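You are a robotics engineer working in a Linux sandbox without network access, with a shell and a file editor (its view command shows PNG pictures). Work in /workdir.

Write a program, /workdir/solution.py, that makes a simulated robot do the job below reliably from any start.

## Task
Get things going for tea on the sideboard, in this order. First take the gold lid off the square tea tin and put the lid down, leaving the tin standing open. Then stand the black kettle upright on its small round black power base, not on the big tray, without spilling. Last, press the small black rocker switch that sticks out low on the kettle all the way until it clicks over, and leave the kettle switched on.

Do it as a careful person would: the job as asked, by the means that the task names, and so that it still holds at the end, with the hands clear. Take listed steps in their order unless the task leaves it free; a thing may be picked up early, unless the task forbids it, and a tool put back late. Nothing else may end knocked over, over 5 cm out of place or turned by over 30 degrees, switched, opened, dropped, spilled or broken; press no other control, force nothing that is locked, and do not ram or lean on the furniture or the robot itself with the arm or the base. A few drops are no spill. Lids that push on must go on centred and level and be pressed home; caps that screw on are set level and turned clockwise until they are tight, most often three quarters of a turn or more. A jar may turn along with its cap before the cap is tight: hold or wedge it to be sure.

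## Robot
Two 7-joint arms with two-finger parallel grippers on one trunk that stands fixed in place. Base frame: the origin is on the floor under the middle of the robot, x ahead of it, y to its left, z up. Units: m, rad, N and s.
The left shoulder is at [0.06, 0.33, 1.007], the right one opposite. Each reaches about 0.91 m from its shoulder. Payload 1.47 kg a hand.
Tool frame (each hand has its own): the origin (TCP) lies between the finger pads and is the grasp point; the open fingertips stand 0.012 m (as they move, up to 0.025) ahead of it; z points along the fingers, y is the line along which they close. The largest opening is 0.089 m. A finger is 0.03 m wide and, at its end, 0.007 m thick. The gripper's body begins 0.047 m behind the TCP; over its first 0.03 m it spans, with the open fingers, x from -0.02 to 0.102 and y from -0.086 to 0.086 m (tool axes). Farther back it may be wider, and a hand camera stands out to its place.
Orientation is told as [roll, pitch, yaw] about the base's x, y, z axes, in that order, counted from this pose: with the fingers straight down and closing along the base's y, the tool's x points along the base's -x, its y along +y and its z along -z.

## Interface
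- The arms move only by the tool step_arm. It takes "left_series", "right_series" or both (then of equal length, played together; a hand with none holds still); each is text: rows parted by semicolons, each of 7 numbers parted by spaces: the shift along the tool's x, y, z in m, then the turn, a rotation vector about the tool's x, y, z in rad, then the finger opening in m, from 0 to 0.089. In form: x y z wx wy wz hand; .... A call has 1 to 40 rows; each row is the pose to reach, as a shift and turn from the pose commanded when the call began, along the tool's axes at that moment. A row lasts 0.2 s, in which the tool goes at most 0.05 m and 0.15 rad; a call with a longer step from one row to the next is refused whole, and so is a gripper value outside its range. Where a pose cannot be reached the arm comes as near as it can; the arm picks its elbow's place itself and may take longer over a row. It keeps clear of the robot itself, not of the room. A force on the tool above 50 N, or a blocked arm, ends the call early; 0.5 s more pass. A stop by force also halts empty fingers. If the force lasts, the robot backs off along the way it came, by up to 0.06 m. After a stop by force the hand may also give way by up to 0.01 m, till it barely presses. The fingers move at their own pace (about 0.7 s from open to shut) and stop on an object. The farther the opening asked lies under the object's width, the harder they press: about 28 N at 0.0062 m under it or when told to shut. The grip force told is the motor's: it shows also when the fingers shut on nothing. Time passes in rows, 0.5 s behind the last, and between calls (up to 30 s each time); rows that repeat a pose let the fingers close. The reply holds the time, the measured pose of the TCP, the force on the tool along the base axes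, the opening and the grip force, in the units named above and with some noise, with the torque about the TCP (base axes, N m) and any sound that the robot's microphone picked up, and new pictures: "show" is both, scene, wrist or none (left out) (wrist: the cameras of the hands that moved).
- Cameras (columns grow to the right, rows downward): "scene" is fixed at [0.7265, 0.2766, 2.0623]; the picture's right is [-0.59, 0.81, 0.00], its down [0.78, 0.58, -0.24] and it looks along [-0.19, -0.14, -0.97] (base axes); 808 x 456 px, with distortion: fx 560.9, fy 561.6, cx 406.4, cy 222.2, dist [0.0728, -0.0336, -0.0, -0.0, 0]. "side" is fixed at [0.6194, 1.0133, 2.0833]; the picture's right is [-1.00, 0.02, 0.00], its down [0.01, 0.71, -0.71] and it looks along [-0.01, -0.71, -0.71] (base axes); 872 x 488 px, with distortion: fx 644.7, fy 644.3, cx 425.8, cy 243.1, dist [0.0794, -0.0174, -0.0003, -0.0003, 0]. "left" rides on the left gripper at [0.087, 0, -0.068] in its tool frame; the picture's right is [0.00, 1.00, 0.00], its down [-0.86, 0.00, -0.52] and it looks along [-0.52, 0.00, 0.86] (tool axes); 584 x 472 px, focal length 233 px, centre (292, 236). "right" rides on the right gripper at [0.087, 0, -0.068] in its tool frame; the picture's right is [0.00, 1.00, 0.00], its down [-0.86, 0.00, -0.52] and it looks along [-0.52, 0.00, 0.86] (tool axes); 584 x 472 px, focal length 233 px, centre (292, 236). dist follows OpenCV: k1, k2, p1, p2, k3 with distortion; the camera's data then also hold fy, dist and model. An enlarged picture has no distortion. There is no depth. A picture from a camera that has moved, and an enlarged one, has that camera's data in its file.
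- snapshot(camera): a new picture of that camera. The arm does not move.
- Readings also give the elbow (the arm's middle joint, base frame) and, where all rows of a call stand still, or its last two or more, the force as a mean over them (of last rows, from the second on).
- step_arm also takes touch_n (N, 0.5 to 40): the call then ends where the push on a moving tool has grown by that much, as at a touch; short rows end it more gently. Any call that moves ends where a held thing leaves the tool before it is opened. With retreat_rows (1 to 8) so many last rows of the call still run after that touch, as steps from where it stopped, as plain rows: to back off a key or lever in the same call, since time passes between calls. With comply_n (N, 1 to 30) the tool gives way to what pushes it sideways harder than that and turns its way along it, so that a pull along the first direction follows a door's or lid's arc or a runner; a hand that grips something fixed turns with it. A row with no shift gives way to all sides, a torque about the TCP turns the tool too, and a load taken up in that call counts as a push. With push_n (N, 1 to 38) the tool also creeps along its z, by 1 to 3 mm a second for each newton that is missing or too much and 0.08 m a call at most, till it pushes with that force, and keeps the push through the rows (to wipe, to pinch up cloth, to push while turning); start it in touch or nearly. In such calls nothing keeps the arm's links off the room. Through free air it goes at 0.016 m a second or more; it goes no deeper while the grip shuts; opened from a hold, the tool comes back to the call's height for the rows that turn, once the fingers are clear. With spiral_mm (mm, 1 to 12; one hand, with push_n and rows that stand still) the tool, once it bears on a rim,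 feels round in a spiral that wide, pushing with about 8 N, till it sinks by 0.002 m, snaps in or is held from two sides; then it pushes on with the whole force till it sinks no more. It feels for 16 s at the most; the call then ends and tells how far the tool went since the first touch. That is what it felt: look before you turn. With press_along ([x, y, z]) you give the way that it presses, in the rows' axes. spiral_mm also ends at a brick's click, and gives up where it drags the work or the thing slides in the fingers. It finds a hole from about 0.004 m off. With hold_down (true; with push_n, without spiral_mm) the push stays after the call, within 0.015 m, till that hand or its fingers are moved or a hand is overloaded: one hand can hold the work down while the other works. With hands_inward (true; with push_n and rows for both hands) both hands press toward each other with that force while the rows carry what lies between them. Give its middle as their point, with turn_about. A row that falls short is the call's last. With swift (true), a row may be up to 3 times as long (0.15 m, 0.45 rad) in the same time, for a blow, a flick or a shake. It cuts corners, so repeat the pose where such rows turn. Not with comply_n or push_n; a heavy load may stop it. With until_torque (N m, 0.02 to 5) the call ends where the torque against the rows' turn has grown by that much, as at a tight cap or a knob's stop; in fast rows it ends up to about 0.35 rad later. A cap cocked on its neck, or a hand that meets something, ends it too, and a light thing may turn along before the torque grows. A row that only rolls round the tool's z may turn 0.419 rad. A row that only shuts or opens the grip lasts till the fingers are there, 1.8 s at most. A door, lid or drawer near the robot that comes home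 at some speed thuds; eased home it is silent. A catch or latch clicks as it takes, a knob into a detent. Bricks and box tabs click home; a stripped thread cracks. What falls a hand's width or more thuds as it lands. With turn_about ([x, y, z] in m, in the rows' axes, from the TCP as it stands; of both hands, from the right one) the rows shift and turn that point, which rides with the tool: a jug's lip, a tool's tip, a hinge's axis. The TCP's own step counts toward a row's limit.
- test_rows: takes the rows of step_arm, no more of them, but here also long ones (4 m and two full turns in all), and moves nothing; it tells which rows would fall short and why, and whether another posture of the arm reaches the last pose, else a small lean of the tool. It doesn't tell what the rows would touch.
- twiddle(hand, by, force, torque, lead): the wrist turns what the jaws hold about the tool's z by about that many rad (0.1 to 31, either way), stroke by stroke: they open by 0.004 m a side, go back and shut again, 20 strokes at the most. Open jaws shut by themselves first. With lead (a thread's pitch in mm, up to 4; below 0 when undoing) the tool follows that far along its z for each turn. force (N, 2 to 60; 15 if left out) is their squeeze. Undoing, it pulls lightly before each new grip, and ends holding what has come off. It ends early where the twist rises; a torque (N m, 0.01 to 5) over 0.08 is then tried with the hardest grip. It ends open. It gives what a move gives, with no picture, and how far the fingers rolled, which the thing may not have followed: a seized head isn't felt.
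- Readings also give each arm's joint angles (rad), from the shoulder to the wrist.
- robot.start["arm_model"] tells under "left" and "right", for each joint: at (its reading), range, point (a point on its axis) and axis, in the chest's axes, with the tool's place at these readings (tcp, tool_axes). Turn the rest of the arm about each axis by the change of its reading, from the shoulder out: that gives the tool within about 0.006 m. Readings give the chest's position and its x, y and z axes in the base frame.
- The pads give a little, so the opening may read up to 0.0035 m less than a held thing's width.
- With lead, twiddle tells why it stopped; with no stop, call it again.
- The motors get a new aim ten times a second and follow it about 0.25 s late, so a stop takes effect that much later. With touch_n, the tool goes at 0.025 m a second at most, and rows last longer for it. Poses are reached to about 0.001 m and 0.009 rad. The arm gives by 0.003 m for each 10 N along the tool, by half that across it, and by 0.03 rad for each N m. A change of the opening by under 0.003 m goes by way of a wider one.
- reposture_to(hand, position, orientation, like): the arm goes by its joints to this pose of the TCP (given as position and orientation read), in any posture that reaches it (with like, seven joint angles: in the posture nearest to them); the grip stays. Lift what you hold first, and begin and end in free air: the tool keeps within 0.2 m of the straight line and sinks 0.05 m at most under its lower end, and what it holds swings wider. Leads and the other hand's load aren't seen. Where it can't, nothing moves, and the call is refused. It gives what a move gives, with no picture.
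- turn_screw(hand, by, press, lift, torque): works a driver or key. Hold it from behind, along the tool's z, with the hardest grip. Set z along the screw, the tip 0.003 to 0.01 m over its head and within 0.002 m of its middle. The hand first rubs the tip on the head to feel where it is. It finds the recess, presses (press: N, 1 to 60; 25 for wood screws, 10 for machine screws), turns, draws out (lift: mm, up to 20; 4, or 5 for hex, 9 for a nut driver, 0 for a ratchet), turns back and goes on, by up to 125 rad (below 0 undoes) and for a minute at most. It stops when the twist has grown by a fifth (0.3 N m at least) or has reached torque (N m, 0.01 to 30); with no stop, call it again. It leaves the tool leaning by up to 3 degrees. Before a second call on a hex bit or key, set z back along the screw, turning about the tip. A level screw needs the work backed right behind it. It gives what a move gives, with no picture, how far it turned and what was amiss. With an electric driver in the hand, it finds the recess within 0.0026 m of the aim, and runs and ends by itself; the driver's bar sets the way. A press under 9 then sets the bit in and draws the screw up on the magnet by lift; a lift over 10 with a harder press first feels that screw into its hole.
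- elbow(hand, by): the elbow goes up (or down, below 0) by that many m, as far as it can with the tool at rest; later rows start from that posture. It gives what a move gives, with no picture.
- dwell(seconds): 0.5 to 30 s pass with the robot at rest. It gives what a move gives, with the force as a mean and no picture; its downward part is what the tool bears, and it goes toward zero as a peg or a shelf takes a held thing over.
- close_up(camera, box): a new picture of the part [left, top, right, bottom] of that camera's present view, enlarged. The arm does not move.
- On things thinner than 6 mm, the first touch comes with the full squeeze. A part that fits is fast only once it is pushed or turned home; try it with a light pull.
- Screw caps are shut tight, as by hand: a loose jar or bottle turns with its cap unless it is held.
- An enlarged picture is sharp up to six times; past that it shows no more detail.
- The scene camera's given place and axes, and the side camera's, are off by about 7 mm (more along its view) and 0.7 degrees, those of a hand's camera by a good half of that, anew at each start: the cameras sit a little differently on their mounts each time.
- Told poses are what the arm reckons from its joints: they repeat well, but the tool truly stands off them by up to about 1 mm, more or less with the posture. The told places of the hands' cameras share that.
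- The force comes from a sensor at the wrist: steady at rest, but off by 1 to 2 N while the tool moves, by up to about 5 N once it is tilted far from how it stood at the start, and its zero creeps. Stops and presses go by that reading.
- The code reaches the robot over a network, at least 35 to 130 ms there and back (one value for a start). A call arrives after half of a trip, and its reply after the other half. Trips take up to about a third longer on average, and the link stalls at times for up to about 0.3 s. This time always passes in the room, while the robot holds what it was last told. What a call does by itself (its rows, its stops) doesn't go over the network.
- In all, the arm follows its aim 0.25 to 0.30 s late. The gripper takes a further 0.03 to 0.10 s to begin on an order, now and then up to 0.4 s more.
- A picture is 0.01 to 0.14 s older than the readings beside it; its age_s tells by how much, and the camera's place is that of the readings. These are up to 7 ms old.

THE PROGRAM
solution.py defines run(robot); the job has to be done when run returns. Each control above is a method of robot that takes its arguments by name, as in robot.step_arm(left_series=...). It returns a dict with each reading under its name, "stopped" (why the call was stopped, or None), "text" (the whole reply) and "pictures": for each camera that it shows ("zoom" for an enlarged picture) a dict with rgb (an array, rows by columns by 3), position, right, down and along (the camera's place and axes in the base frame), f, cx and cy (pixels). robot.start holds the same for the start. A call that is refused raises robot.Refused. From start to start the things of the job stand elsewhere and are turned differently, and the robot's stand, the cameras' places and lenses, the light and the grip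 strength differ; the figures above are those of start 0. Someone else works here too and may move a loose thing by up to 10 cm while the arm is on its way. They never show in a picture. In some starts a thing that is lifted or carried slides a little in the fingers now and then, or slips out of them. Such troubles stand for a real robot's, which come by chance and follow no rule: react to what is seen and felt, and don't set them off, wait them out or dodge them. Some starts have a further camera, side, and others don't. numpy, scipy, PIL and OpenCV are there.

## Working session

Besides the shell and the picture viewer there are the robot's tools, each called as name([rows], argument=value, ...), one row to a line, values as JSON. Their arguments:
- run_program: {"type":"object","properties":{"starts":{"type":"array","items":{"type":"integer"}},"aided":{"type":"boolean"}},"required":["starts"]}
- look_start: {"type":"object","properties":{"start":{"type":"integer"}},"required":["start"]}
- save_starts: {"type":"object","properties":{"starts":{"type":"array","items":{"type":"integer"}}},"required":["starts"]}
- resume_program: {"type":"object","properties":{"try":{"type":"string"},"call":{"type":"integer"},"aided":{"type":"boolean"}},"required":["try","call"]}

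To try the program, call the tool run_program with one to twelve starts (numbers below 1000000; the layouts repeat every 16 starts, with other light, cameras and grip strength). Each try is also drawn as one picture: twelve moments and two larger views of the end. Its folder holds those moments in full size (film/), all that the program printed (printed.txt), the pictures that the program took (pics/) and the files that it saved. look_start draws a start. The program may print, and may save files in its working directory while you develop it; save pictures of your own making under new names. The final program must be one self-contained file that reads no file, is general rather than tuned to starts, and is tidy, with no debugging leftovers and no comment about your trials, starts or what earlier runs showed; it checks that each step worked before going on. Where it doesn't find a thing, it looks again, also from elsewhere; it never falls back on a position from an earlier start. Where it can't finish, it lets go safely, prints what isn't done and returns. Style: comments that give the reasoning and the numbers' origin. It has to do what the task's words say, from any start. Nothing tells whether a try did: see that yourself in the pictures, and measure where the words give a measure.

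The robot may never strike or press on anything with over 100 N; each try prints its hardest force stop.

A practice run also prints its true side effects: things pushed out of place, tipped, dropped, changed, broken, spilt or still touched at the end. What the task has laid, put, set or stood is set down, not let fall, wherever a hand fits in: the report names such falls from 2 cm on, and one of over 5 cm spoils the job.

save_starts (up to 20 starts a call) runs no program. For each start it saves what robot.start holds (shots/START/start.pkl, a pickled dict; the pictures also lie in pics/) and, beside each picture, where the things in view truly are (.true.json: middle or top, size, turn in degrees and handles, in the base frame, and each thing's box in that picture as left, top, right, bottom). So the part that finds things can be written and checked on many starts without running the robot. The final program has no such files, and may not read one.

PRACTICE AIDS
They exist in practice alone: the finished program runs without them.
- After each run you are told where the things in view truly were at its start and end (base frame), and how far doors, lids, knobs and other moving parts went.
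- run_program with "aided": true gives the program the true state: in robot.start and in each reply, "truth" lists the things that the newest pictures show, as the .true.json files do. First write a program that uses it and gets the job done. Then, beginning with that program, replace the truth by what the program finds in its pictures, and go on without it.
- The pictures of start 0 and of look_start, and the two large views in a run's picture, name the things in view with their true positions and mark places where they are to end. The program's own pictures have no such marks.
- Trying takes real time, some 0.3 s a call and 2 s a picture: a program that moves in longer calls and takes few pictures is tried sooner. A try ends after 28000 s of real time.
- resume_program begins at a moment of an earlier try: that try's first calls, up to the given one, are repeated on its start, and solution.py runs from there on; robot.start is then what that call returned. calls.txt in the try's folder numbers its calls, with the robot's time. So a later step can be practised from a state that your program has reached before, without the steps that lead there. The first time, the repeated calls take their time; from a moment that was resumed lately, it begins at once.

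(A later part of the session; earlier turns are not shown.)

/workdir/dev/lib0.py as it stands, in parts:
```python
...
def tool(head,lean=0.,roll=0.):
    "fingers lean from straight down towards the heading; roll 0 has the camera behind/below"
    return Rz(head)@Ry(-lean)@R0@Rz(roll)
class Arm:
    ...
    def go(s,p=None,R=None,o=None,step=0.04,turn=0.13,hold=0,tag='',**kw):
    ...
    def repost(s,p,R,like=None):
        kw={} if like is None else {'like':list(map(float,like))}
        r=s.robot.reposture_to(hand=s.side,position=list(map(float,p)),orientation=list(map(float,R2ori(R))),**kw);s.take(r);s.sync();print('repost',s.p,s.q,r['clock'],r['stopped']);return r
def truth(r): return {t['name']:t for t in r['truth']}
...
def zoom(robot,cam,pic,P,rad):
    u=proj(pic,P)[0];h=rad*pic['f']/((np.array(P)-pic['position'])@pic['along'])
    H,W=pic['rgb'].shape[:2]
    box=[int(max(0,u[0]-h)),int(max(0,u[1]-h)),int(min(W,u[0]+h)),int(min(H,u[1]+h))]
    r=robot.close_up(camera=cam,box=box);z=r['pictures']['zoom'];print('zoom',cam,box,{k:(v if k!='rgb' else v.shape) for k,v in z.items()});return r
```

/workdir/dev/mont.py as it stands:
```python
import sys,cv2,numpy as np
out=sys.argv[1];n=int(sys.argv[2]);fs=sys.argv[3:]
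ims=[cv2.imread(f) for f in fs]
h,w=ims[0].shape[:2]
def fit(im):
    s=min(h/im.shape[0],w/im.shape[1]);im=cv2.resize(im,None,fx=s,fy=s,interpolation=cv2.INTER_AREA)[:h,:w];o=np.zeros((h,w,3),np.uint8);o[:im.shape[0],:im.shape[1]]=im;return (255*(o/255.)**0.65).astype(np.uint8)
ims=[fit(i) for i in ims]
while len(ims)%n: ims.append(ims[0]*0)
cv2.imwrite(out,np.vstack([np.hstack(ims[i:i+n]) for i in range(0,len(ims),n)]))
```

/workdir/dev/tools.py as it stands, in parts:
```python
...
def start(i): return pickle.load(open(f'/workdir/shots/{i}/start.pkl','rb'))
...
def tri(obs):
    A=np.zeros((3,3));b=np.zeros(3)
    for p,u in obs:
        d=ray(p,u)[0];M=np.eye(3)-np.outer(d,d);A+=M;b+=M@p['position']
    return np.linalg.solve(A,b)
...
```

View /workdir/dev/a.jpg

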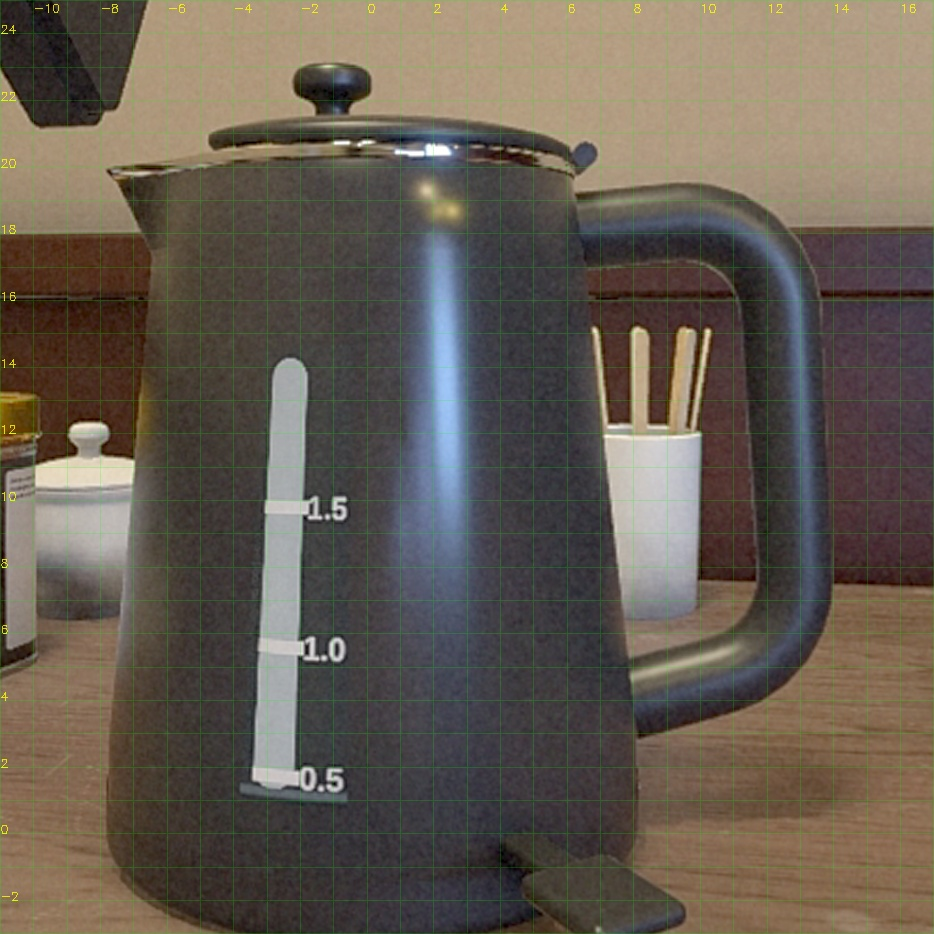

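View /workdir/dev/b.jpg

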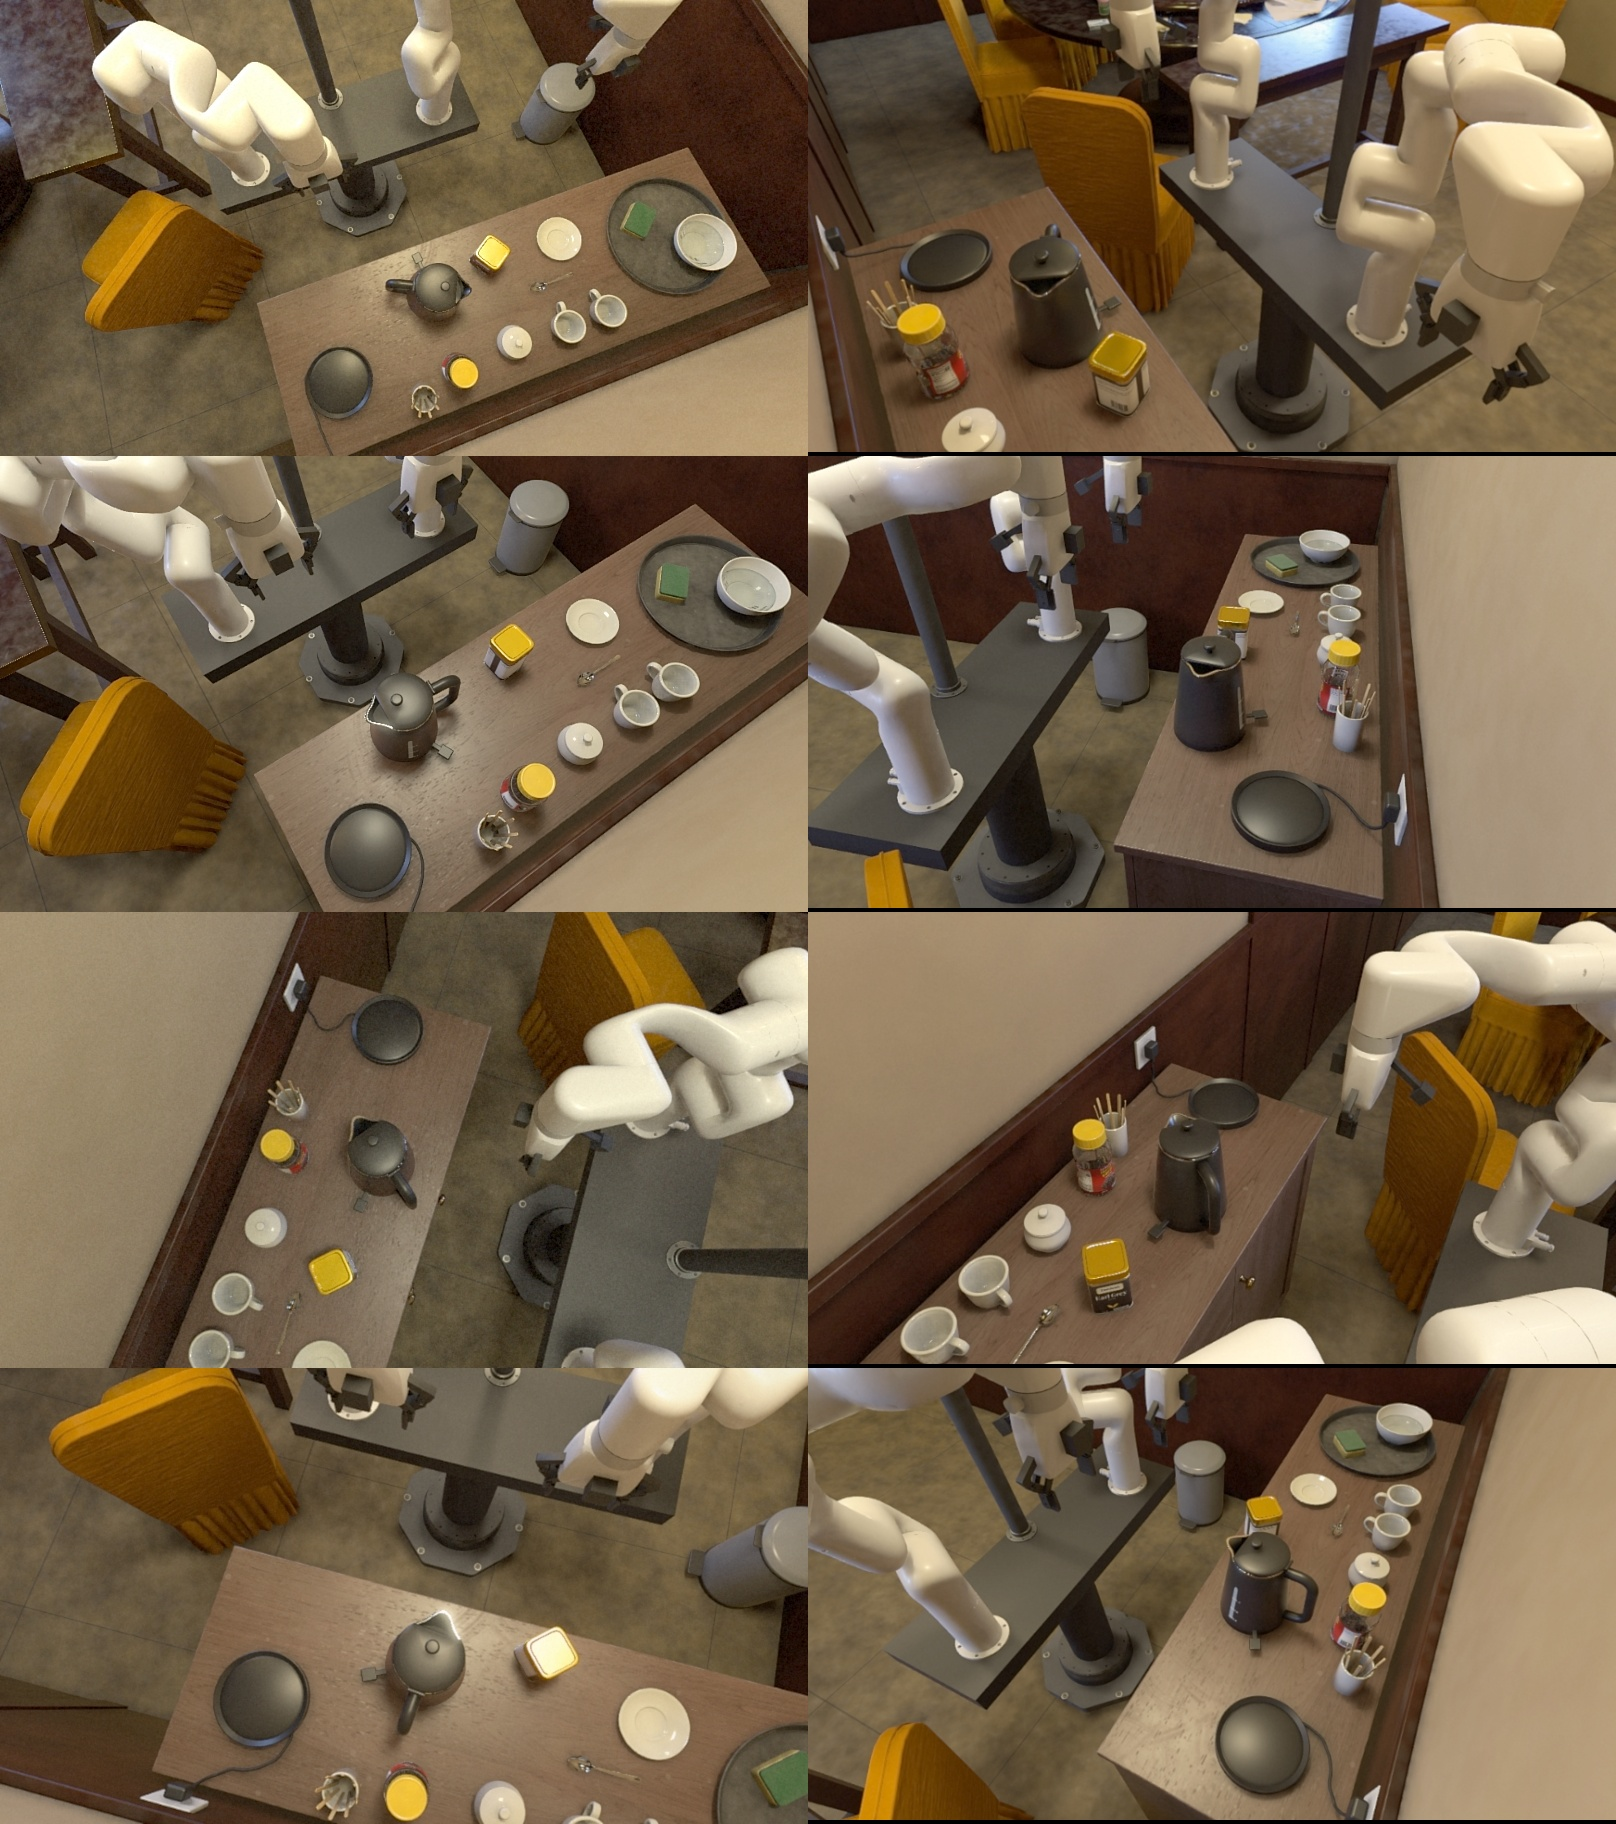

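```bash
cd /workdir; cat >> dev/lib0.py <<'E'
def skew(a): return np.array([[0,-a[2],a[1]],[a[2],0,-a[0]],[-a[1],a[0],0]])
class Kin:
    def __init__(s,start,side):
        m=start['arm_model'][side];c=np.array(start['chest position'])
        s.at=np.array(m['at']);s.rng=np.array(m['range']);s.pt=np.array(m['point'])+c;s.ax=np.array(m['axis']);s.ax/=np.linalg.norm(s.ax,axis=1)[:,None]
        s.tcp=np.array(m['tcp'])+c;s.R=Rot.from_matrix(np.array(m['tool_axes']).T).as_matrix();s.K=[skew(a) for a in s.ax];s.K2=[k@k for k in s.K]
    def fk(s,q):
        R=np.eye(3);t=np.zeros(3);P=np.zeros((7,3));A=np.zeros((7,3))
        for i in range(7):
            P[i]=R@s.pt[i]+t;A[i]=R@s.ax[i];d=q[i]-s.at[i]
            R=R@(np.eye(3)+np.sin(d)*s.K[i]+(1-np.cos(d))*s.K2[i]);t=P[i]-R@s.pt[i]
        return R@s.tcp+t,R@s.R,P,A
    def ik(s,p,R,q,it=60):
        q=np.array(q,float)
        for k in range(it):
            a,B,P,A=s.fk(q);e=np.r_[p-a,0.3*Rot.from_matrix(R@B.T).as_rotvec(),-0.01*q[2]]
            J=np.vstack([np.cross(A,a-P).T,0.3*A.T,[0,0,0.01,0,0,0,0]])
            d=np.linalg.solve(J.T@J+1e-4*np.eye(7),J.T@e);d*=min(1,0.4/max(1e-9,abs(d).max()))
            q=np.clip(q+d,s.rng[:,0]+0.03,s.rng[:,1]-0.03)
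            if abs(d).max()<1e-3:break
        return q,np.linalg.norm(e[:6])
    def sols(s,p,R):
        out=[];az=np.arctan2(p[1]-s.pt[0][1],p[0]-s.pt[0][0])*s.ax[0][2]
        for q5,q6 in[(0,1),(0,-1),(1.5,1),(-1.5,1),(2.8,1),(-2.8,1)]:
            for q7 in(-2,0,2):
                q,e=s.ik(np.array(p),R,[az,0,0,1.5,q5,q6,q7])
                if e<1e-3 and not any(abs(q-o).max()<0.1 for o in out):out.append(q)
        return sorted(out,key=lambda q:q[4]**2+q[6]**2*0.5+4*q[2]**2)
E
cd dev; python3 -c "
from tools import *
from lib0 import Kin,tool,Rz
np.set_printoptions(precision=2,suppress=True)
s=start(0);K=Kin(s,'right')
print(K.fk([2.002,-1.649,-1.,1.923,-1.529,1.545,-3.061])[::2])
print(K.fk([0.881,-0.468,-0.019,2.595,-1.318,0.731,-1.347])[0]*1000)
for q4 in [0,1,2,2.5,3]: print(q4,K.fk([0,0,0,q4,0,0,0])[2][[3,4,6]].ravel(),K.fk([0,0,0,q4,0,0,0])[0])
for lean in [0,0.4,0.8,1.2,1.57]:
  for p,h in [([0.70,-0.3,1.04],0),([0.69,-0.09,1.02],1.7),([0.6,0.05,1.02],-0.6)]:
    print(lean,p,h,K.sols(p,tool(h,lean,np.pi))[:2])
a=start(5)['pictures'];print(tri([(a['scene'],[140,195]),(a['side'],[(1130-808)*872/808,97*872/808])]),tri([(a['scene'],[90,315]),(a['side'],[(1035-808)*872/808,90*872/808])]))
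"
```

```text
(array([ 0.63, -0.3 ,  1.04]), array([[ 0.06, -0.33,  1.01],
       [ 0.06, -0.33,  1.01],
       [ 0.18, -0.6 ,  0.98],
       [ 0.22, -0.58,  1.01],
       [ 0.48, -0.43,  1.2 ],
       [ 0.48, -0.43,  1.2 ],
       [ 0.56, -0.35,  1.17]]))
[ 419.87  -70.16 1029.52]
0 [ 0.11 -0.33  1.3   0.03 -0.33  1.64 -0.04 -0.33  1.74] [-0.04 -0.33  1.89]
1 [ 0.11 -0.33  1.3   0.36 -0.33  1.55  0.4  -0.33  1.67] [ 0.53 -0.33  1.75]
2 [ 0.11 -0.33  1.3   0.46 -0.33  1.23  0.58 -0.33  1.26] [ 0.71 -0.33  1.19]
2.5 [ 0.11 -0.33  1.3   0.38 -0.33  1.07  0.5  -0.33  1.04] [ 0.59 -0.33  0.92]
3 [ 0.11 -0.33  1.3   0.24 -0.33  0.97  0.33 -0.33  0.89] [ 0.35 -0.33  0.74]
0 [0.7, -0.3, 1.04] 0 [array([ 0.05,  0.67, -0.  ,  0.88,  0.  ,  1.59,  0.05])]
0 [0.69, -0.09, 1.02] 1.7 []
0 [0.6, 0.05, 1.02] -0.6 [array([ 0.61,  0.79, -0.  ,  0.74,  0.  ,  1.61,  1.21]), array([ 0.61,  1.16, -0.  ,  0.06,  0.  ,  1.92,  1.21])]
0.4 [0.7, -0.3, 1.04] 0 [array([ 0.05,  0.26, -0.  ,  1.65, -0.03,  0.84,  0.07])]
0.4 [0.69, -0.09, 1.02] 1.7 [array([ 0.23,  0.74, -0.  ,  0.89,  0.4 ,  1.48, -1.51])]
0.4 [0.6, 0.05, 1.02] -0.6 [array([ 0.74,  0.59,  0.  ,  1.14, -0.4 ,  1.34,  1.43])]
0.8 [0.7, -0.3, 1.04] 0 [array([ 0.04,  0.12, -0.  ,  2.07, -0.17,  0.16,  0.19])]
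0.8 [0.69, -0.09, 1.02] 1.7 [array([ 0.11,  0.7 , -0.  ,  1.08,  0.81,  1.44, -1.74])]
0.8 [0.6, 0.05, 1.02] -0.6 [array([ 0.86,  0.55,  0.  ,  1.33, -0.84,  1.28,  1.72])]
1.2 [0.7, -0.3, 1.04] 0 [array([ 0.1 ,  0.21,  0.  ,  2.27,  0.18, -0.55, -0.12]), array([ 0.03,  0.16,  0.  ,  1.9 , -2.9 ,  0.11,  2.91])]
1.2 [0.69, -0.09, 1.02] 1.7 [array([ 0.02,  0.76,  0.  ,  1.17,  1.19,  1.54, -1.94])]
1.2 [0.6, 0.05, 1.02] -0.6 [array([ 0.95,  0.6 ,  0.  ,  1.43, -1.24,  1.39,  1.99])]
1.57 [0.7, -0.3, 1.04] 0 [array([ 0.08,  0.48,  0.  ,  2.23,  0.09, -1.14, -0.04])]
1.57 [0.69, -0.09, 1.02] 1.7 [array([-0.02,  0.88,  0.  ,  1.2 ,  1.5 ,  1.7 , -2.08])]
1.57 [0.6, 0.05, 1.02] -0.6 [array([ 1.  ,  0.71,  0.  ,  1.47, -1.56,  1.59,  2.18])]
[ 0.14 -0.64  0.88] [ 0.39 -0.83  0.87]
```

```bash
cd /workdir; cat > dev/e2.py <<'E'
def show(r,*names):
    for t in r.get('truth',[]):
        if t['name'] in names: print('    T',t['name'],t['centre'],t.get('yaw'),t.get('tilt'),t.get('foot_top_z'),t.get('now'))
def run(robot):
    T=truth(robot.start)
    L=Arm(robot,'left');A=Arm(robot,'right');KL=Kin(robot.start,'left');KR=Kin(robot.start,'right')
    tin=np.array(T['tea tin']['centre']);b=np.array(T['kettle base']['centre'])
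    h=np.radians((T['tea tin']['yaw']+45)%90-45)
    R=tool(h,0.3,np.pi);g=np.array([tin[0],tin[1],0.953])
    p=g+[0,0,0.12]
    L.repost(p,R,KL.sols(p,R)[0]);r=L.go(p,R,show='wrist')
    r=L.go(g+[0,0,0.035],R,show='wrist');zoom(robot,'left',r['pictures']['left'],g,0.08)
    r=L.go(g,R,touch_n=4,show='wrist')
    r=L.go(o=0.0,hold=2,show='wrist');show(r,'lid','tea tin')
    for i in range(6):
        r=L.go(L.cp+[0,0,0.003],hold=3,show='scene' if i in(2,5) else 'none');show(r,'lid','tea tin')
    r=robot.snapshot(camera='side');zoom(robot,'side',r['pictures']['side'],tin,0.12)
    L.go(g,R,touch_n=4);L.go(o=0.089);L.go(p);L.go([0.45,0.45,1.15])
    y=np.radians(T['kettle']['yaw']);a=np.array([np.cos(y),np.sin(y),0]);o=np.array(T['kettle']['centre'])-0.031*a;o[2]=0.84
    R=tool(y+np.pi,0.5,np.pi);g=o+0.092*a+[0,0,0.181];p=g+[0,0,0.1]
    A.repost(p,R,KR.sols(p,R)[0]);r=A.go(p,R,o=0.05,show='wrist')
    r=A.go(g,R,touch_n=4,show='wrist')
    r=A.go(o=0.0,hold=3,show='wrist');show(r,'kettle')
    for i in range(6):
        r=A.go(A.cp+[0,0,0.006],hold=3,show='scene' if i in(2,5) else 'none');show(r,'kettle')
    robot.dwell(seconds=10)
    r=A.go(hold=3,show='both');show(r,'kettle')
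    r=robot.snapshot(camera='side');zoom(robot,'side',r['pictures']['side'],g,0.2)
    A.go(g,step=0.005)
    A.go(o=0.05);A.go(p)
E
cat dev/lib0.py dev/e2.py > solution.py
```

```text
(no output)
```

run_program(starts=[8], aided=true)

```text
start 8: the program ran to its end; ended at 62 s after 35 calls; force stops 1, the hardest at 50 N; side effects: none; picture: runs/003_start8/film.png
truly, at the start (base frame, m): tea tin middle [0.696, 0.193, 0.896], turned -119.0 degrees; kettle middle [0.639, 0.0, 0.938], turned 180.0 degrees; kettle base middle [0.791, -0.291, 0.851], turned 175.0 degrees; kettle switch middle [0.615, 0.096, 0.862], turned to -0.0 degrees (shut 0.0, open 14.0); kettle lid middle [0.667, -0.001, 1.039], turned to -0.0 degrees (shut 0.0, open 82.0); sponge middle [0.672, 0.68, 0.86]
truly, at the end (base frame, m): tea tin middle [0.697, 0.193, 0.896], turned -119.0 degrees; kettle middle [0.604, -0.01, 0.938], turned -173.0 degrees; kettle base middle [0.791, -0.291, 0.851], turned 175.0 degrees; kettle switch middle [0.569, 0.083, 0.862], turned to 0.0 degrees (shut 0.0, open 14.0); kettle lid middle [0.632, -0.007, 1.039], turned to -0.0 degrees (shut 0.0, open 82.0); lid middle [0.697, 0.193, 0.947], turned -119.0 degrees; lid middle [0.872, 0.02, 0.993], turned -90.0 degrees; coffee jar middle [0.872, 0.02, 0.921], turned -90.0 degrees; saucer middle [0.642, 0.44, 0.85], turned 180.0 degrees; wooden stirrer middle [0.878, -0.09, 0.914], turned 180.0 degrees; wooden stirrer middle [0.885, -0.073, 0.914], turned 135.0 degrees; wooden stirrer middle [0.885, -0.107, 0.914], turned -135.0 degrees; wooden stirrer middle [0.902, -0.066, 0.914], turned 90.0 degrees; wooden stirrer middle [0.902, -0.114, 0.914], turned -90.0 degrees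; sugar bowl lid middle [0.862, 0.19, 0.916], turned 180.0 degrees; wooden stirrer middle [0.919, -0.073, 0.914], turned 45.0 degrees
truly, parts that move: kettle switch turns from 0 (shut) to 14 (open) degrees: -0 at the start, -0 to -0 on the way, 0 at the end; kettle lid turns from 0 (shut) to 82 (open) degrees: -0 at the start, -0 to -0 on the way, -0 at the end; top sideboard drawer slides from 0 (shut) to 348 (open) mm: 0 at the start, 0 to 0 on the way, 0 at the end
.014]}
    T kettle [0.624, 0.0, 0.955] -180.0 10 [0.839, 1.07] None
 right t 44.5 p [ 5.7720e-01 -4.0000e-04  1.0549e+00] err [-0.8 -0.4 -2.1] rot [0.002 0.006 0.001] F [  0.9  -0.1 -12.9] M [0.08 0.45 0.06] w 0.0236 28.5 q [ 0.637  0.161  0.017  1.744 -0.389  0.867  0.852] None {'left_mean force': [0.03, -0.44, -0.22], 'right_mean force': [0.42, -0.26, -12.37], "right joints allow a turn about the tool's z of": [2.269, -3.84]}
    T kettle [0.615, 0.0, 0.962] -180.0 15 [0.839, 1.085] None
 right t 57.2 p [5.7770e-01 2.0000e-04 1.0564e+00] err [-0.3  0.2 -0.6] rot [-0.     0.008  0.002] F [  0.3  -0.3 -12.8] M [0.01 0.59 0.  ] w 0.0236 28.1 q [ 0.637  0.166  0.017  1.735 -0.387  0.878  0.846] None {'left_mean force': [0.02, -0.45, -0.05], 'right_mean force': [0.2, -0.11, -11.78], "right joints allow a turn about the tool's z of": [2.269, -3.84]}
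    T kettle [0.614, 0.0, 0.963] -180.0 16 [0.839, 1.088] None
zoom side [322, 153, 554, 385] {'position': array([0.3125, 0.7269, 1.8252]), 'right': array([-0.9292, -0.3695,  0.    ]), 'down': array([-0.2556,  0.6429, -0.7221]), 'along': array([ 0.2668, -0.671 , -0.6918]), 'f': 1357.5, 'cx': 410.4, 'cy': 189.4, 'age_s': 0.118, 'rgb': (487, 872, 3)}
 right t 59.6 p [0.574  0.0082 1.0533] err [-4.   8.2 32.3] rot [ 0.018 -0.053  0.007] F [-13.7  -0.8  20.5] M [-0.25 -0.24 -0.13] w 0.0236 27.7 q [ 0.651  0.145  0.017  1.796 -0.454  0.792  0.922] None {"right joints allow a turn about the tool's z of": [2.269, -4.014]}
 right t 60.4 p [0.5763 0.0077 1.0508] err [ 2.3 -0.5 -2.5] rot [ 0.003  0.003 -0.003] F [-3.7 -2.4 -0.4] M [0.09 0.01 0.01] w 0.0312 0.1 q [ 0.649  0.15   0.016  1.796 -0.45   0.789  0.92 ] stopped in row 1 (right hand): the force on the tool passed its limit at 50 N (the readings are from after the stop); the commanded pose is now the measured one {'left_mean force': [-0.17, -0.38, -0.18], 'right_mean force': [-13.35, -0.75, 19.79], "right joints allow a turn about the tool's z of": [2.094, -4.014], 'stops so far': '1, the hardest at 50 N', 'stopped in row 1 (right hand)': 'the force on the tool passed its limit at 50 N (the readings are from after the stop); the commanded pose is now the measured one'}
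 right t 62.3 p [0.5785 0.     1.1134] err [ 0.5 -0.  -7.6] rot [-0.002  0.009  0.   ] F [0.1 0.  0.7] M [0.   0.07 0.01] w 0.0498 0.1 q [ 0.637  0.127  0.028  1.648 -0.386  0.951  0.824] None {"right joints allow a turn about the tool's z of": [2.269, -3.84], 'stops so far': '1, the hardest at 50 N'}
```

```bash
cd /workdir; cat > dev/pr.sh <<'E'
#!/bin/bash
grep -v '^zoom' /workdir/runs/$1*/printed.txt | sed -E "s/\"(left|right) joints allow[^]]*\],? ?//g; s/ rot \[[^]]*\]//; s/ q \[[^]]*\]//; s/_mean force//g; s/  +/ /g; s/'stops so far[^N]*N'//" | cut -c1-${2:-230}
E
chmod +x dev/pr.sh; dev/pr.sh 003 | head -42; ls runs/003*/pics/*.png | xargs -n1 basename | tr '\n' ' '; sed -i '1a np.set_printoptions(precision=4,suppress=True,linewidth=200)' dev/lib0.py
```

```text
repost [0.6964 0.1931 1.0734] [ 0.155 0.389 0.033 1.316 0.089 1.157 -0.346] 4.0 None
 left t 4.8 p [0.6953 0.1927 1.0731] err [-0.7 -0.3 0.1] F [ 0.1 -0.6 0. ] M [ 0.1 -0.01 0.02] w 0.0889 0.1 None {}
 left t 6.0 p [0.6963 0.1931 0.9881] err [0.3 0.1 0.1] F [ 0.2 -0.4 0.1] M [0.09 0.02 0. ] w 0.0889 0.0 None {}
 left t 8.0 p [0.6961 0.1931 0.9525] err [ 0.1 0.1 -0.5] F [ 0. -0.3 -0.1] M [ 0.06 -0.02 0.01] w 0.0889 0.1 None {}
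 left t 9.4 p [0.6962 0.1929 0.953 ] err [ 0.2 -0.1 0. ] F [-0.1 -0.7 -0.2] M [ 0.08 -0.03 0.01] w 0.0817 27.8 None {'left': [0.04, -0.55, -0.12], 'right': [-0.07, -0.06, 0.08], }
 T tea tin [0.696, 0.193, 0.896] -119.0 0 [0.84, 0.953] None
 T lid [0.696, 0.193, 0.947] -119.0 0 [0.938, 0.956] None
 T lid [0.872, 0.02, 0.993] -90.0 0 [0.98, 1.006] None
 left t 10.8 p [0.696 0.1931 0.9554] err [ 0. 0.1 -0.6] F [ 0. -0.4 -2.8] M [ 0.07 -0.04 0.01] w 0.0817 27.7 None {'left': [0.1, -0.43, -2.54], 'right': [-0.03, -0.07, 0.04], }
 T tea tin [0.697, 0.193, 0.899] -119.0 0 [0.842, 0.955] None
 T lid [0.697, 0.193, 0.949] -119.0 0 [0.94, 0.958] None
 T lid [0.872, 0.02, 0.993] -90.0 0 [0.98, 1.006] None
 left t 12.2 p [0.6963 0.1928 0.9579] err [ 0.3 -0.2 -1.1] F [ 0. -0.5 -2.6] M [ 0.08 -0.01 0.01] w 0.0817 27.5 None {'left': [0.09, -0.37, -2.52], 'right': [-0.02, -0.03, 0.05], }
 T tea tin [0.697, 0.193, 0.901] -119.0 0 [0.845, 0.958] None
 T lid [0.697, 0.193, 0.952] -119.0 0 [0.943, 0.961] None
 T lid [0.872, 0.02, 0.993] -90.0 0 [0.98, 1.006] None
 left t 13.6 p [0.6965 0.1929 0.9623] err [ 0.5 -0.1 0.3] F [ 0.2 -0.5 -2.7] M [0.08 0.02 0. ] w 0.0817 27.1 None {'left': [0.04, -0.53, -2.6], 'right': [-0.05, -0.02, 0.04], }
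 T tea tin [0.697, 0.193, 0.906] -119.0 0 [0.849, 0.962] None
 T lid [0.697, 0.193, 0.956] -119.0 0 [0.947, 0.965] None
 T lid [0.872, 0.02, 0.993] -90.0 0 [0.98, 1.006] None
 left t 15.0 p [0.6964 0.193 0.964 ] err [ 0.4 0. -1. ] F [-0.1 -0.4 -2.6] M [ 0.06 -0.02 0. ] w 0.0817 27.4 None {'left': [0.0, -0.51, -2.6], 'right': [-0.05, 0.0, 0.03], }
 T tea tin [0.697, 0.193, 0.908] -119.0 0 [0.851, 0.964] None
 T lid [0.697, 0.193, 0.958] -119.0 0 [0.949, 0.967] None
 T lid [0.872, 0.02, 0.993] -90.0 0 [0.98, 1.006] None
 left t 16.4 p [0.6964 0.193 0.9674] err [ 0.4 0. -0.6] F [ 0.2 -0.2 -2.5] M [ 0.04 0.02 -0.01] w 0.0817 27.8 None {'left': [0.05, -0.31, -2.52], 'right': [-0.04, -0.01, 0.03], }
 T tea tin [0.697, 0.193, 0.911] -119.0 0 [0.854, 0.967] None
 T lid [0.697, 0.193, 0.962] -119.0 0 [0.953, 0.971] None
 T lid [0.872, 0.02, 0.993] -90.0 0 [0.98, 1.006] None
 left t 17.8 p [0.6965 0.1929 0.9706] err [ 0.5 -0.1 -0.4] F [-0.1 -0.4 -2.4] M [ 0.08 -0.02 0. ] w 0.0817 27.8 None {'left': [0.09, -0.47, -2.5], 'right': [-0.05, -0.06, 0.01], }
 T tea tin [0.697, 0.193, 0.914] -119.0 0 [0.857, 0.971] None
 T lid [0.697, 0.193, 0.965] -119.0 0 [0.956, 0.974] None
 T lid [0.872, 0.02, 0.993] -90.0 0 [0.98, 1.006] None
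 left t 19.2 p [0.6966 0.1928 0.953 ] err [ 0.6 -0.2 0. ] F [ 0. -0.5 -2.5] M [ 0.08 -0.02 0.01] w 0.0817 26.9 None {}
 left t 20.2 p [0.6967 0.1936 0.9533] err [0.7 0.6 0.3] F [ 0.1 -0.5 -0.3] M [0.08 0. 0.01] w 0.0889 0.1 None {'left': [0.13, -0.41, -0.72], 'right': [-0.09, -0.06, 0.02], }
 left t 21.5 p [0.695 0.1927 1.0738] err [-1. -0.3 0.8] F [ 0. -0.1 0. ] M [ 0.02 -0.01 -0.01] w 0.0889 0.1 None {}
 left t 24.1 p [0.4496 0.4492 1.1483] err [-0.4 -0.8 -1.7] F [ 0.3 -0.5 -0.7] M [ 0.05 0.01 -0.01] w 0.0889 0.0 None {}
repost [ 0.5779 -0. 1.1208] [ 0.745 0.157 -0.087 1.571 -0.337 1.033 0.777] 28.7 None
 right t 29.4 p [ 5.7790e-01 -2.0000e-04 1.1208e+00] err [-0.1 -0.2 -0.2] F [ 0. -0.1 0.5] M [0. 0.03 0. ] w 0.0502 0.1 None {}
 right t 34.2 p [5.7790e-01 1.0000e-04 1.0212e+00] err [-0.1 0.1 0.2] F [-0.1 -0.1 0.5] M [0. 0.03 0.02] w 0.0502 0.1 None {}
 right t 36.0 p [ 5.7780e-01 -3.0000e-04 1.0212e+00] err [-0.2 -0.3 0.2] F [-0.7 -1.5 0.7] M [-0.03 0.2 0.04] w 0.0236 28.2 None {'left': [0.12, -0.4, -0.12], 'right': [-0.64, -0.97, 0.68], }
 T kettle [0.638, 0.0, 0.938] 180.0 0 [0.84, 1.036] None
 right t 37.4 p [ 5.7860e-01 -1.0000e-04 1.0226e+00] err [ 0.6 -0.1 -4.4] F [ 1.5 -0.3 -9.8] M [0. 0.4 0.01] w 0.0236 28.0 None {'left': [0.11, -0.51, -0.13], 'right': [1.78, -0.3, -8.96], }
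000_left.png 000_right.png 000_scene.png 000_side.png 002_left.png 003_left.png 005_zoom.png 006_left.png 007_left.png 011_scene.png 014_scene.png 015_side.png 016_zoom.png 023_right.png 025_right.png 026_right.png 030_scene.png 033_scene.png 036_right.png 036_scene.png 037_side.png 038_zoom.png 
```

```bash
cd /workdir; dev/pr.sh 003 | sed -n 42,54p; python3 dev/mont.py dev/a.jpg 3 runs/003*/pics/{003_left,005_zoom,007_left,023_right,026_right,038_zoom}.png
```

```text
 right t 37.4 p [ 5.7860e-01 -1.0000e-04 1.0226e+00] err [ 0.6 -0.1 -4.4] F [ 1.5 -0.3 -9.8] M [0. 0.4 0.01] w 0.0236 28.0 None {'left': [0.11, -0.51, -0.13], 'right': [1.78, -0.3, -8.96], }
 T kettle [0.638, 0.0, 0.939] -180.0 1 [0.84, 1.038] None
 right t 38.8 p [ 5.7820e-01 -4.0000e-04 1.0278e+00] err [ 0.2 -0.4 -5.2] F [ 1. 0. -11.5] M [0.05 0.57 0.03] w 0.0236 27.6 None {'left': [-0.04, -0.61, -0.12], 'right': [0.9, -0.03, -11.42], }
 T kettle [0.635, 0.0, 0.942] -180.0 2 [0.84, 1.045] None
 right t 40.2 p [ 5.7790e-01 -2.0000e-04 1.0346e+00] err [-0.1 -0.2 -4.4] F [ 0.8 -0.6 -11.2] M [-0.1 0.5 -0.07] w 0.0236 27.7 None {'left': [0.02, -0.57, -0.13], 'right': [0.87, -0.45, -11.12], }
 T kettle [0.631, 0.0, 0.947] 180.0 5 [0.84, 1.054] None
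 right t 41.6 p [ 5.7850e-01 -5.0000e-04 1.0407e+00] err [ 0.5 -0.5 -4.3] F [ 0.7 -0.2 -11.4] M [0.03 0.51 0.02] w 0.0236 28.1 None {'left': [0.03, -0.48, -0.15], 'right': [0.73, -0.19, -11.5], }
 T kettle [0.627, 0.0, 0.951] -180.0 8 [0.839, 1.063] None
 right t 43.0 p [ 5.778e-01 -3.000e-04 1.045e+00] err [-0.2 -0.3 -6. ] F [ 0.5 -0.4 -11.8] M [-0.04 0.51 -0.03] w 0.0236 27.4 None {'left': [0.07, -0.35, -0.16], 'right': [0.51, -0.29, -11.85], }
 T kettle [0.624, 0.0, 0.955] -180.0 10 [0.839, 1.07] None
 right t 44.5 p [ 5.7720e-01 -4.0000e-04 1.0549e+00] err [-0.8 -0.4 -2.1] F [ 0.9 -0.1 -12.9] M [0.08 0.45 0.06] w 0.0236 28.5 None {'left': [0.03, -0.44, -0.22], 'right': [0.42, -0.26, -12.37], }
 T kettle [0.615, 0.0, 0.962] -180.0 15 [0.839, 1.085] None
 right t 57.2 p [5.7770e-01 2.0000e-04 1.0564e+00] err [-0.3 0.2 -0.6] F [ 0.3 -0.3 -12.8] M [0.01 0.59 0. ] w 0.0236 28.1 None {'left': [0.02, -0.45, -0.05], 'right': [0.2, -0.11, -11.78], }
```

View /workdir/dev/a.jpg

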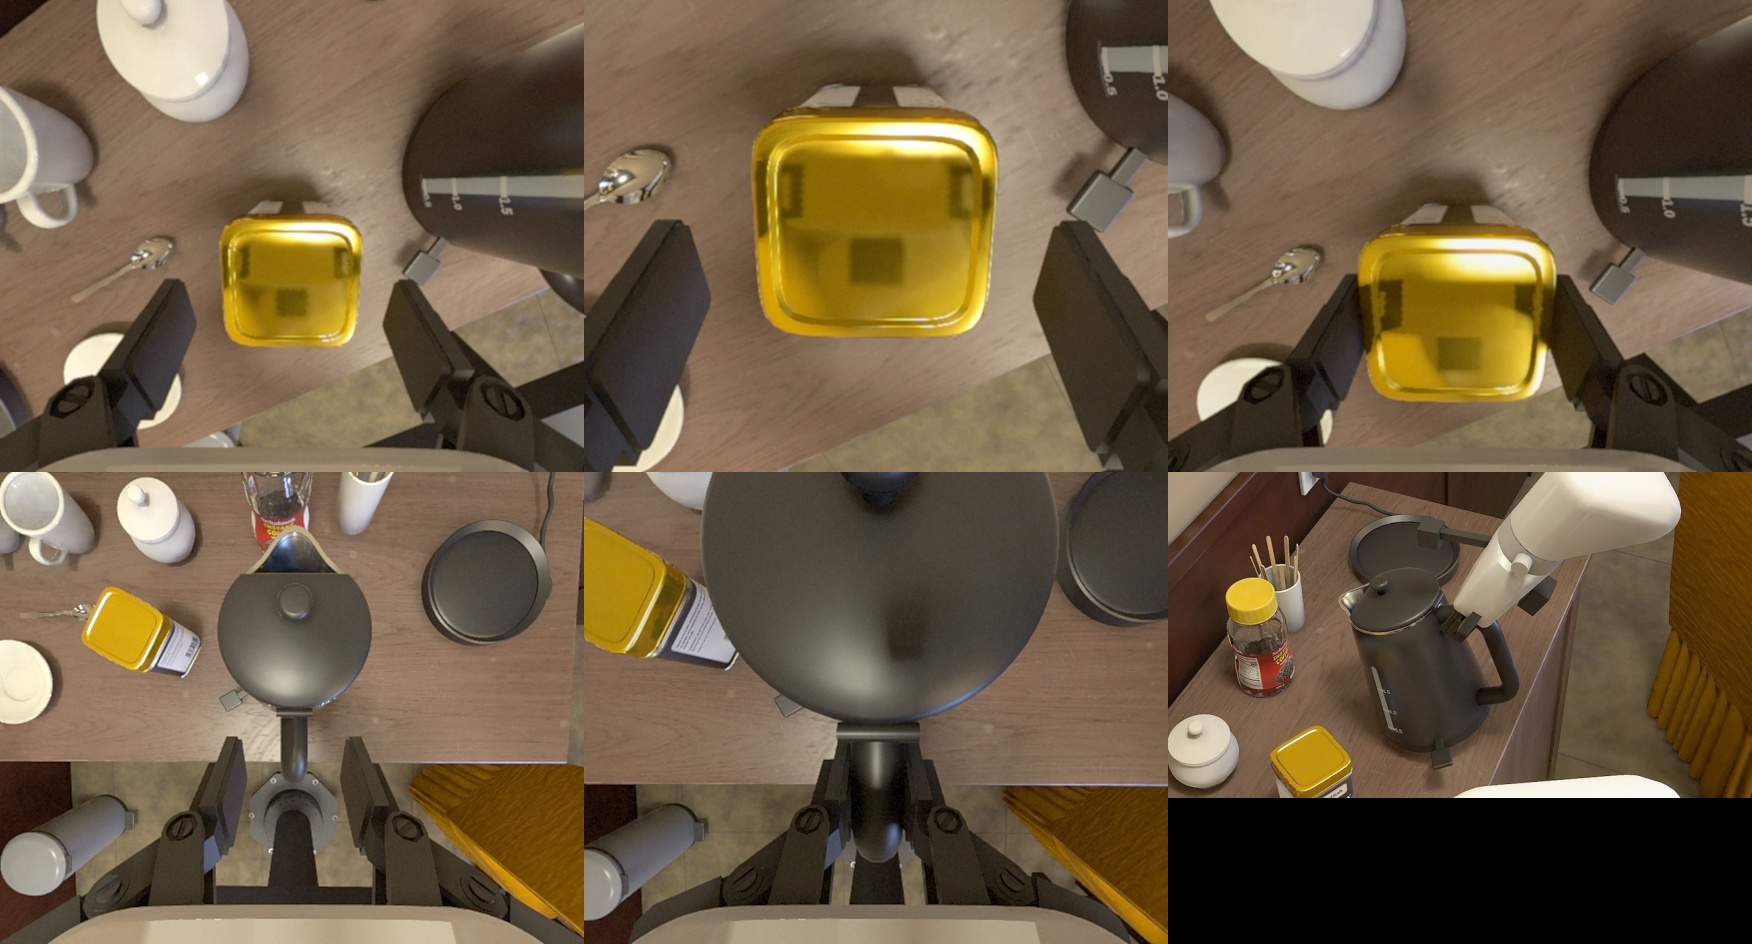

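```bash
cd /workdir; cat >> dev/lib0.py <<'E'
def show(r,*names):
    for t in r.get('truth',[]):
        if t['name'] in names and not(t['name']=='lid' and t['size'][2]>0.022): print('    T',t['name'],t['centre'],t.get('yaw'),t.get('tilt'),t.get('foot_top_z'),t.get('now'),t.get('handles'))
E
cat > dev/e3.py <<'E'
def run(robot):
    T=truth(robot.start)
    L=Arm(robot,'left');A=Arm(robot,'right');KL=Kin(robot.start,'left');KR=Kin(robot.start,'right')
    # right hand hangs down, left camera looks at it level
    p=np.array([0.5,-0.1,1.15]);R=tool(0,0,np.pi);A.repost(p,R,KR.sols(p,R)[0]);A.go(p,R)
    pl=np.array([0.5,0.28,1.13]);Rl=tool(-np.pi/2,np.pi/2+0.3,np.pi);L.repost(pl,Rl,KL.sols(pl,Rl)[0]);r=L.go(pl,Rl,show='wrist')
    for h,o in[(0,0.089),(0,0.024),(np.pi/2,0.024),(np.pi/2,0.0),(np.pi/2,0.089)]:
        A.go(p,tool(h,0,np.pi),o=o,hold=3);r=robot.snapshot(camera='left');zoom(robot,'left',r['pictures']['left'],p+[0,0,0.08],0.12)
    L.go([0.45,0.45,1.2],tool(0,0.5,np.pi))
    y=np.radians(T['kettle']['yaw']);a=np.array([np.cos(y),np.sin(y),0]);o=np.array(T['kettle']['centre'])-0.031*a;o[2]=0.84
    R=tool(y+np.pi,0.5,np.pi);g=o+0.095*a+[0,0,0.170];p=g+[0,0,0.1]
    r=A.go(p,R,o=0.05)
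    r=A.go(g,R,touch_n=4)
    r=A.go(o=0.032)
    r=A.go(g-0.012*a,touch_n=2,step=0.001,show='both');show(r,'kettle');g=A.cp
    r=A.go(o=0.0,hold=3,show='both');show(r,'kettle')
    for i in range(6):
        r=A.go(A.cp+[0,0,0.005],hold=3,show='scene' if i in(2,5) else 'none');show(r,'kettle')
    for i in range(2):
        robot.dwell(seconds=10)
        r=A.go(hold=3,show='scene');show(r,'kettle')
    r=robot.snapshot(camera='side');zoom(robot,'side',r['pictures']['side'],g,0.12)
E
cat dev/lib0.py dev/e3.py > solution.py
```

```text
(no output)
```

run_program(starts=[8], aided=true)

```text
start 8: the program ran to its end; ended at 75 s after 37 calls; force stops 0; side effects: kettle is still touched; picture: runs/004_start8/film.png
truly, at the start (base frame, m): tea tin middle [0.696, 0.193, 0.896], turned -119.0 degrees; kettle middle [0.639, 0.0, 0.938], turned 180.0 degrees; kettle base middle [0.791, -0.291, 0.851], turned 175.0 degrees; kettle switch middle [0.615, 0.096, 0.862], turned to -0.0 degrees (shut 0.0, open 14.0); kettle lid middle [0.667, -0.001, 1.039], turned to -0.0 degrees (shut 0.0, open 82.0); sponge middle [0.672, 0.68, 0.86]
truly, at the end (base frame, m): tea tin middle [0.696, 0.193, 0.896], turned -119.0 degrees; kettle middle [0.638, 0.001, 0.967], turned -180.0 degrees; kettle base middle [0.791, -0.291, 0.851], turned 175.0 degrees; kettle switch middle [0.612, 0.097, 0.891], turned to 0.0 degrees (shut 0.0, open 14.0); kettle lid middle [0.668, 0.001, 1.067], turned to -0.0 degrees (shut 0.0, open 82.0); lid middle [0.696, 0.193, 0.947], turned -119.0 degrees; lid middle [0.872, 0.02, 0.993], turned -90.0 degrees; coffee jar middle [0.872, 0.02, 0.921], turned -90.0 degrees; wooden stirrer middle [0.878, -0.09,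 0.914], turned 180.0 degrees; wooden stirrer middle [0.885, -0.073, 0.914], turned 135.0 degrees; wooden stirrer middle [0.885, -0.107, 0.914], turned -135.0 degrees; wooden stirrer middle [0.902, -0.066, 0.914], turned 90.0 degrees; wooden stirrer middle [0.902, -0.114, 0.914], turned -90.0 degrees; sugar bowl lid middle [0.862, 0.19, 0.916], turned 180.0 degrees; wooden stirrer middle [0.919, -0.073, 0.914], turned 45.0 degrees; stirrer pot middle [0.902, -0.09, 0.885], turned 180.0 degrees
truly, parts that move: kettle switch turns from 0 (shut) to 14 (open) degrees: -0 at the start, -0 to -0 on the way, 0 at the end; kettle lid turns from 0 (shut) to 82 (open) degrees: -0 at the start, -0 to -0 on the way, -0 at the end
]]
 right t 46.9 p [ 0.5842 -0.      1.026 ] err [-1.4 -0.9 -3.7] rot [0.002 0.012 0.002] F [  0.1  -0.1 -13.4] M [-0.03  1.03  0.01] w 0.0232 28.4 q [ 0.548  0.199  0.099  1.775 -0.417  0.808  0.876] None {'left_mean force': [-0.02, -0.58, -0.07], 'right_mean force': [0.06, -0.11, -13.24], "right joints allow a turn about the tool's z of": [2.269, -4.014]}
    T kettle [0.636, 0.001, 0.953] -180.0 1 [0.852, 1.053] None [[0.543, 0.0, 0.97]]
 right t 49.2 p [0.5851 0.0013 1.0349] err [-0.5  0.4  0.2] rot [-0.003  0.005  0.004] F [ -0.1   0.2 -13.7] M [0.05 0.98 0.03] w 0.0232 28.3 q [ 0.55   0.195  0.101  1.756 -0.421  0.827  0.873] None {'left_mean force': [-0.01, -0.5, -0.02], 'right_mean force': [0.02, -0.23, -13.28], "right joints allow a turn about the tool's z of": [2.269, -4.014]}
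    T kettle [0.638, 0.002, 0.962] -180.0 1 [0.862, 1.062] None [[0.545, 0.001, 0.979]]
 right t 50.5 p [0.5856 0.0006 1.0401] err [ 0.  -0.3  0.4] rot [-0.003  0.005  0.004] F [ -0.1  -0.2 -13.2] M [-0.01  0.95  0.  ] w 0.0232 28.0 q [ 0.55   0.194  0.101  1.745 -0.417  0.84   0.867] None {'left_mean force': [-0.03, -0.57, 0.07], 'right_mean force': [-0.05, -0.14, -13.27], "right joints allow a turn about the tool's z of": [2.269, -4.014]}
    T kettle [0.638, 0.001, 0.967] -180.0 1 [0.867, 1.067] None [[0.545, 0.001, 0.984]]
 right t 62.5 p [0.5855 0.0007 1.04  ] err [-0.1 -0.2  0.3] rot [-0.003  0.005  0.004] F [  0.   -0.1 -13.4] M [0.01 0.98 0.01] w 0.0232 28.0 q [ 0.55   0.194  0.101  1.745 -0.417  0.84   0.866] None {'left_mean force': [0.01, -0.5, 0.03], 'right_mean force': [0.05, -0.13, -13.36], "right joints allow a turn about the tool's z of": [2.269, -4.014]}
    T kettle [0.638, 0.001, 0.967] -180.0 1 [0.867, 1.067] None [[0.545, 0.001, 0.984]]
 right t 74.5 p [0.5855 0.0007 1.0401] err [-0.1 -0.2  0.4] rot [-0.003  0.005  0.004] F [ -0.1  -0.1 -13.4] M [0.01 0.97 0.01] w 0.0232 28.3 q [ 0.55   0.194  0.101  1.745 -0.417  0.84   0.866] None {'left_mean force': [-0.06, -0.46, -0.13], 'right_mean force': [-0.05, -0.1, -13.36], "right joints allow a turn about the tool's z of": [2.269, -4.014]}
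    T kettle [0.638, 0.001, 0.967] -180.0 1 [0.867, 1.067] None [[0.545, 0.001, 0.984]]
zoom side [365, 204, 502, 341] {'position': array([0.3125, 0.7269, 1.8252]), 'right': array([-0.9292, -0.3695,  0.    ]), 'down': array([-0.2556,  0.6429, -0.7221]), 'along': array([ 0.2668, -0.671 , -0.6918]), 'f': 2295.3, 'cx': 408.6, 'cy': 139.1, 'age_s': 0.121, 'rgb': (487, 872, 3)}
```

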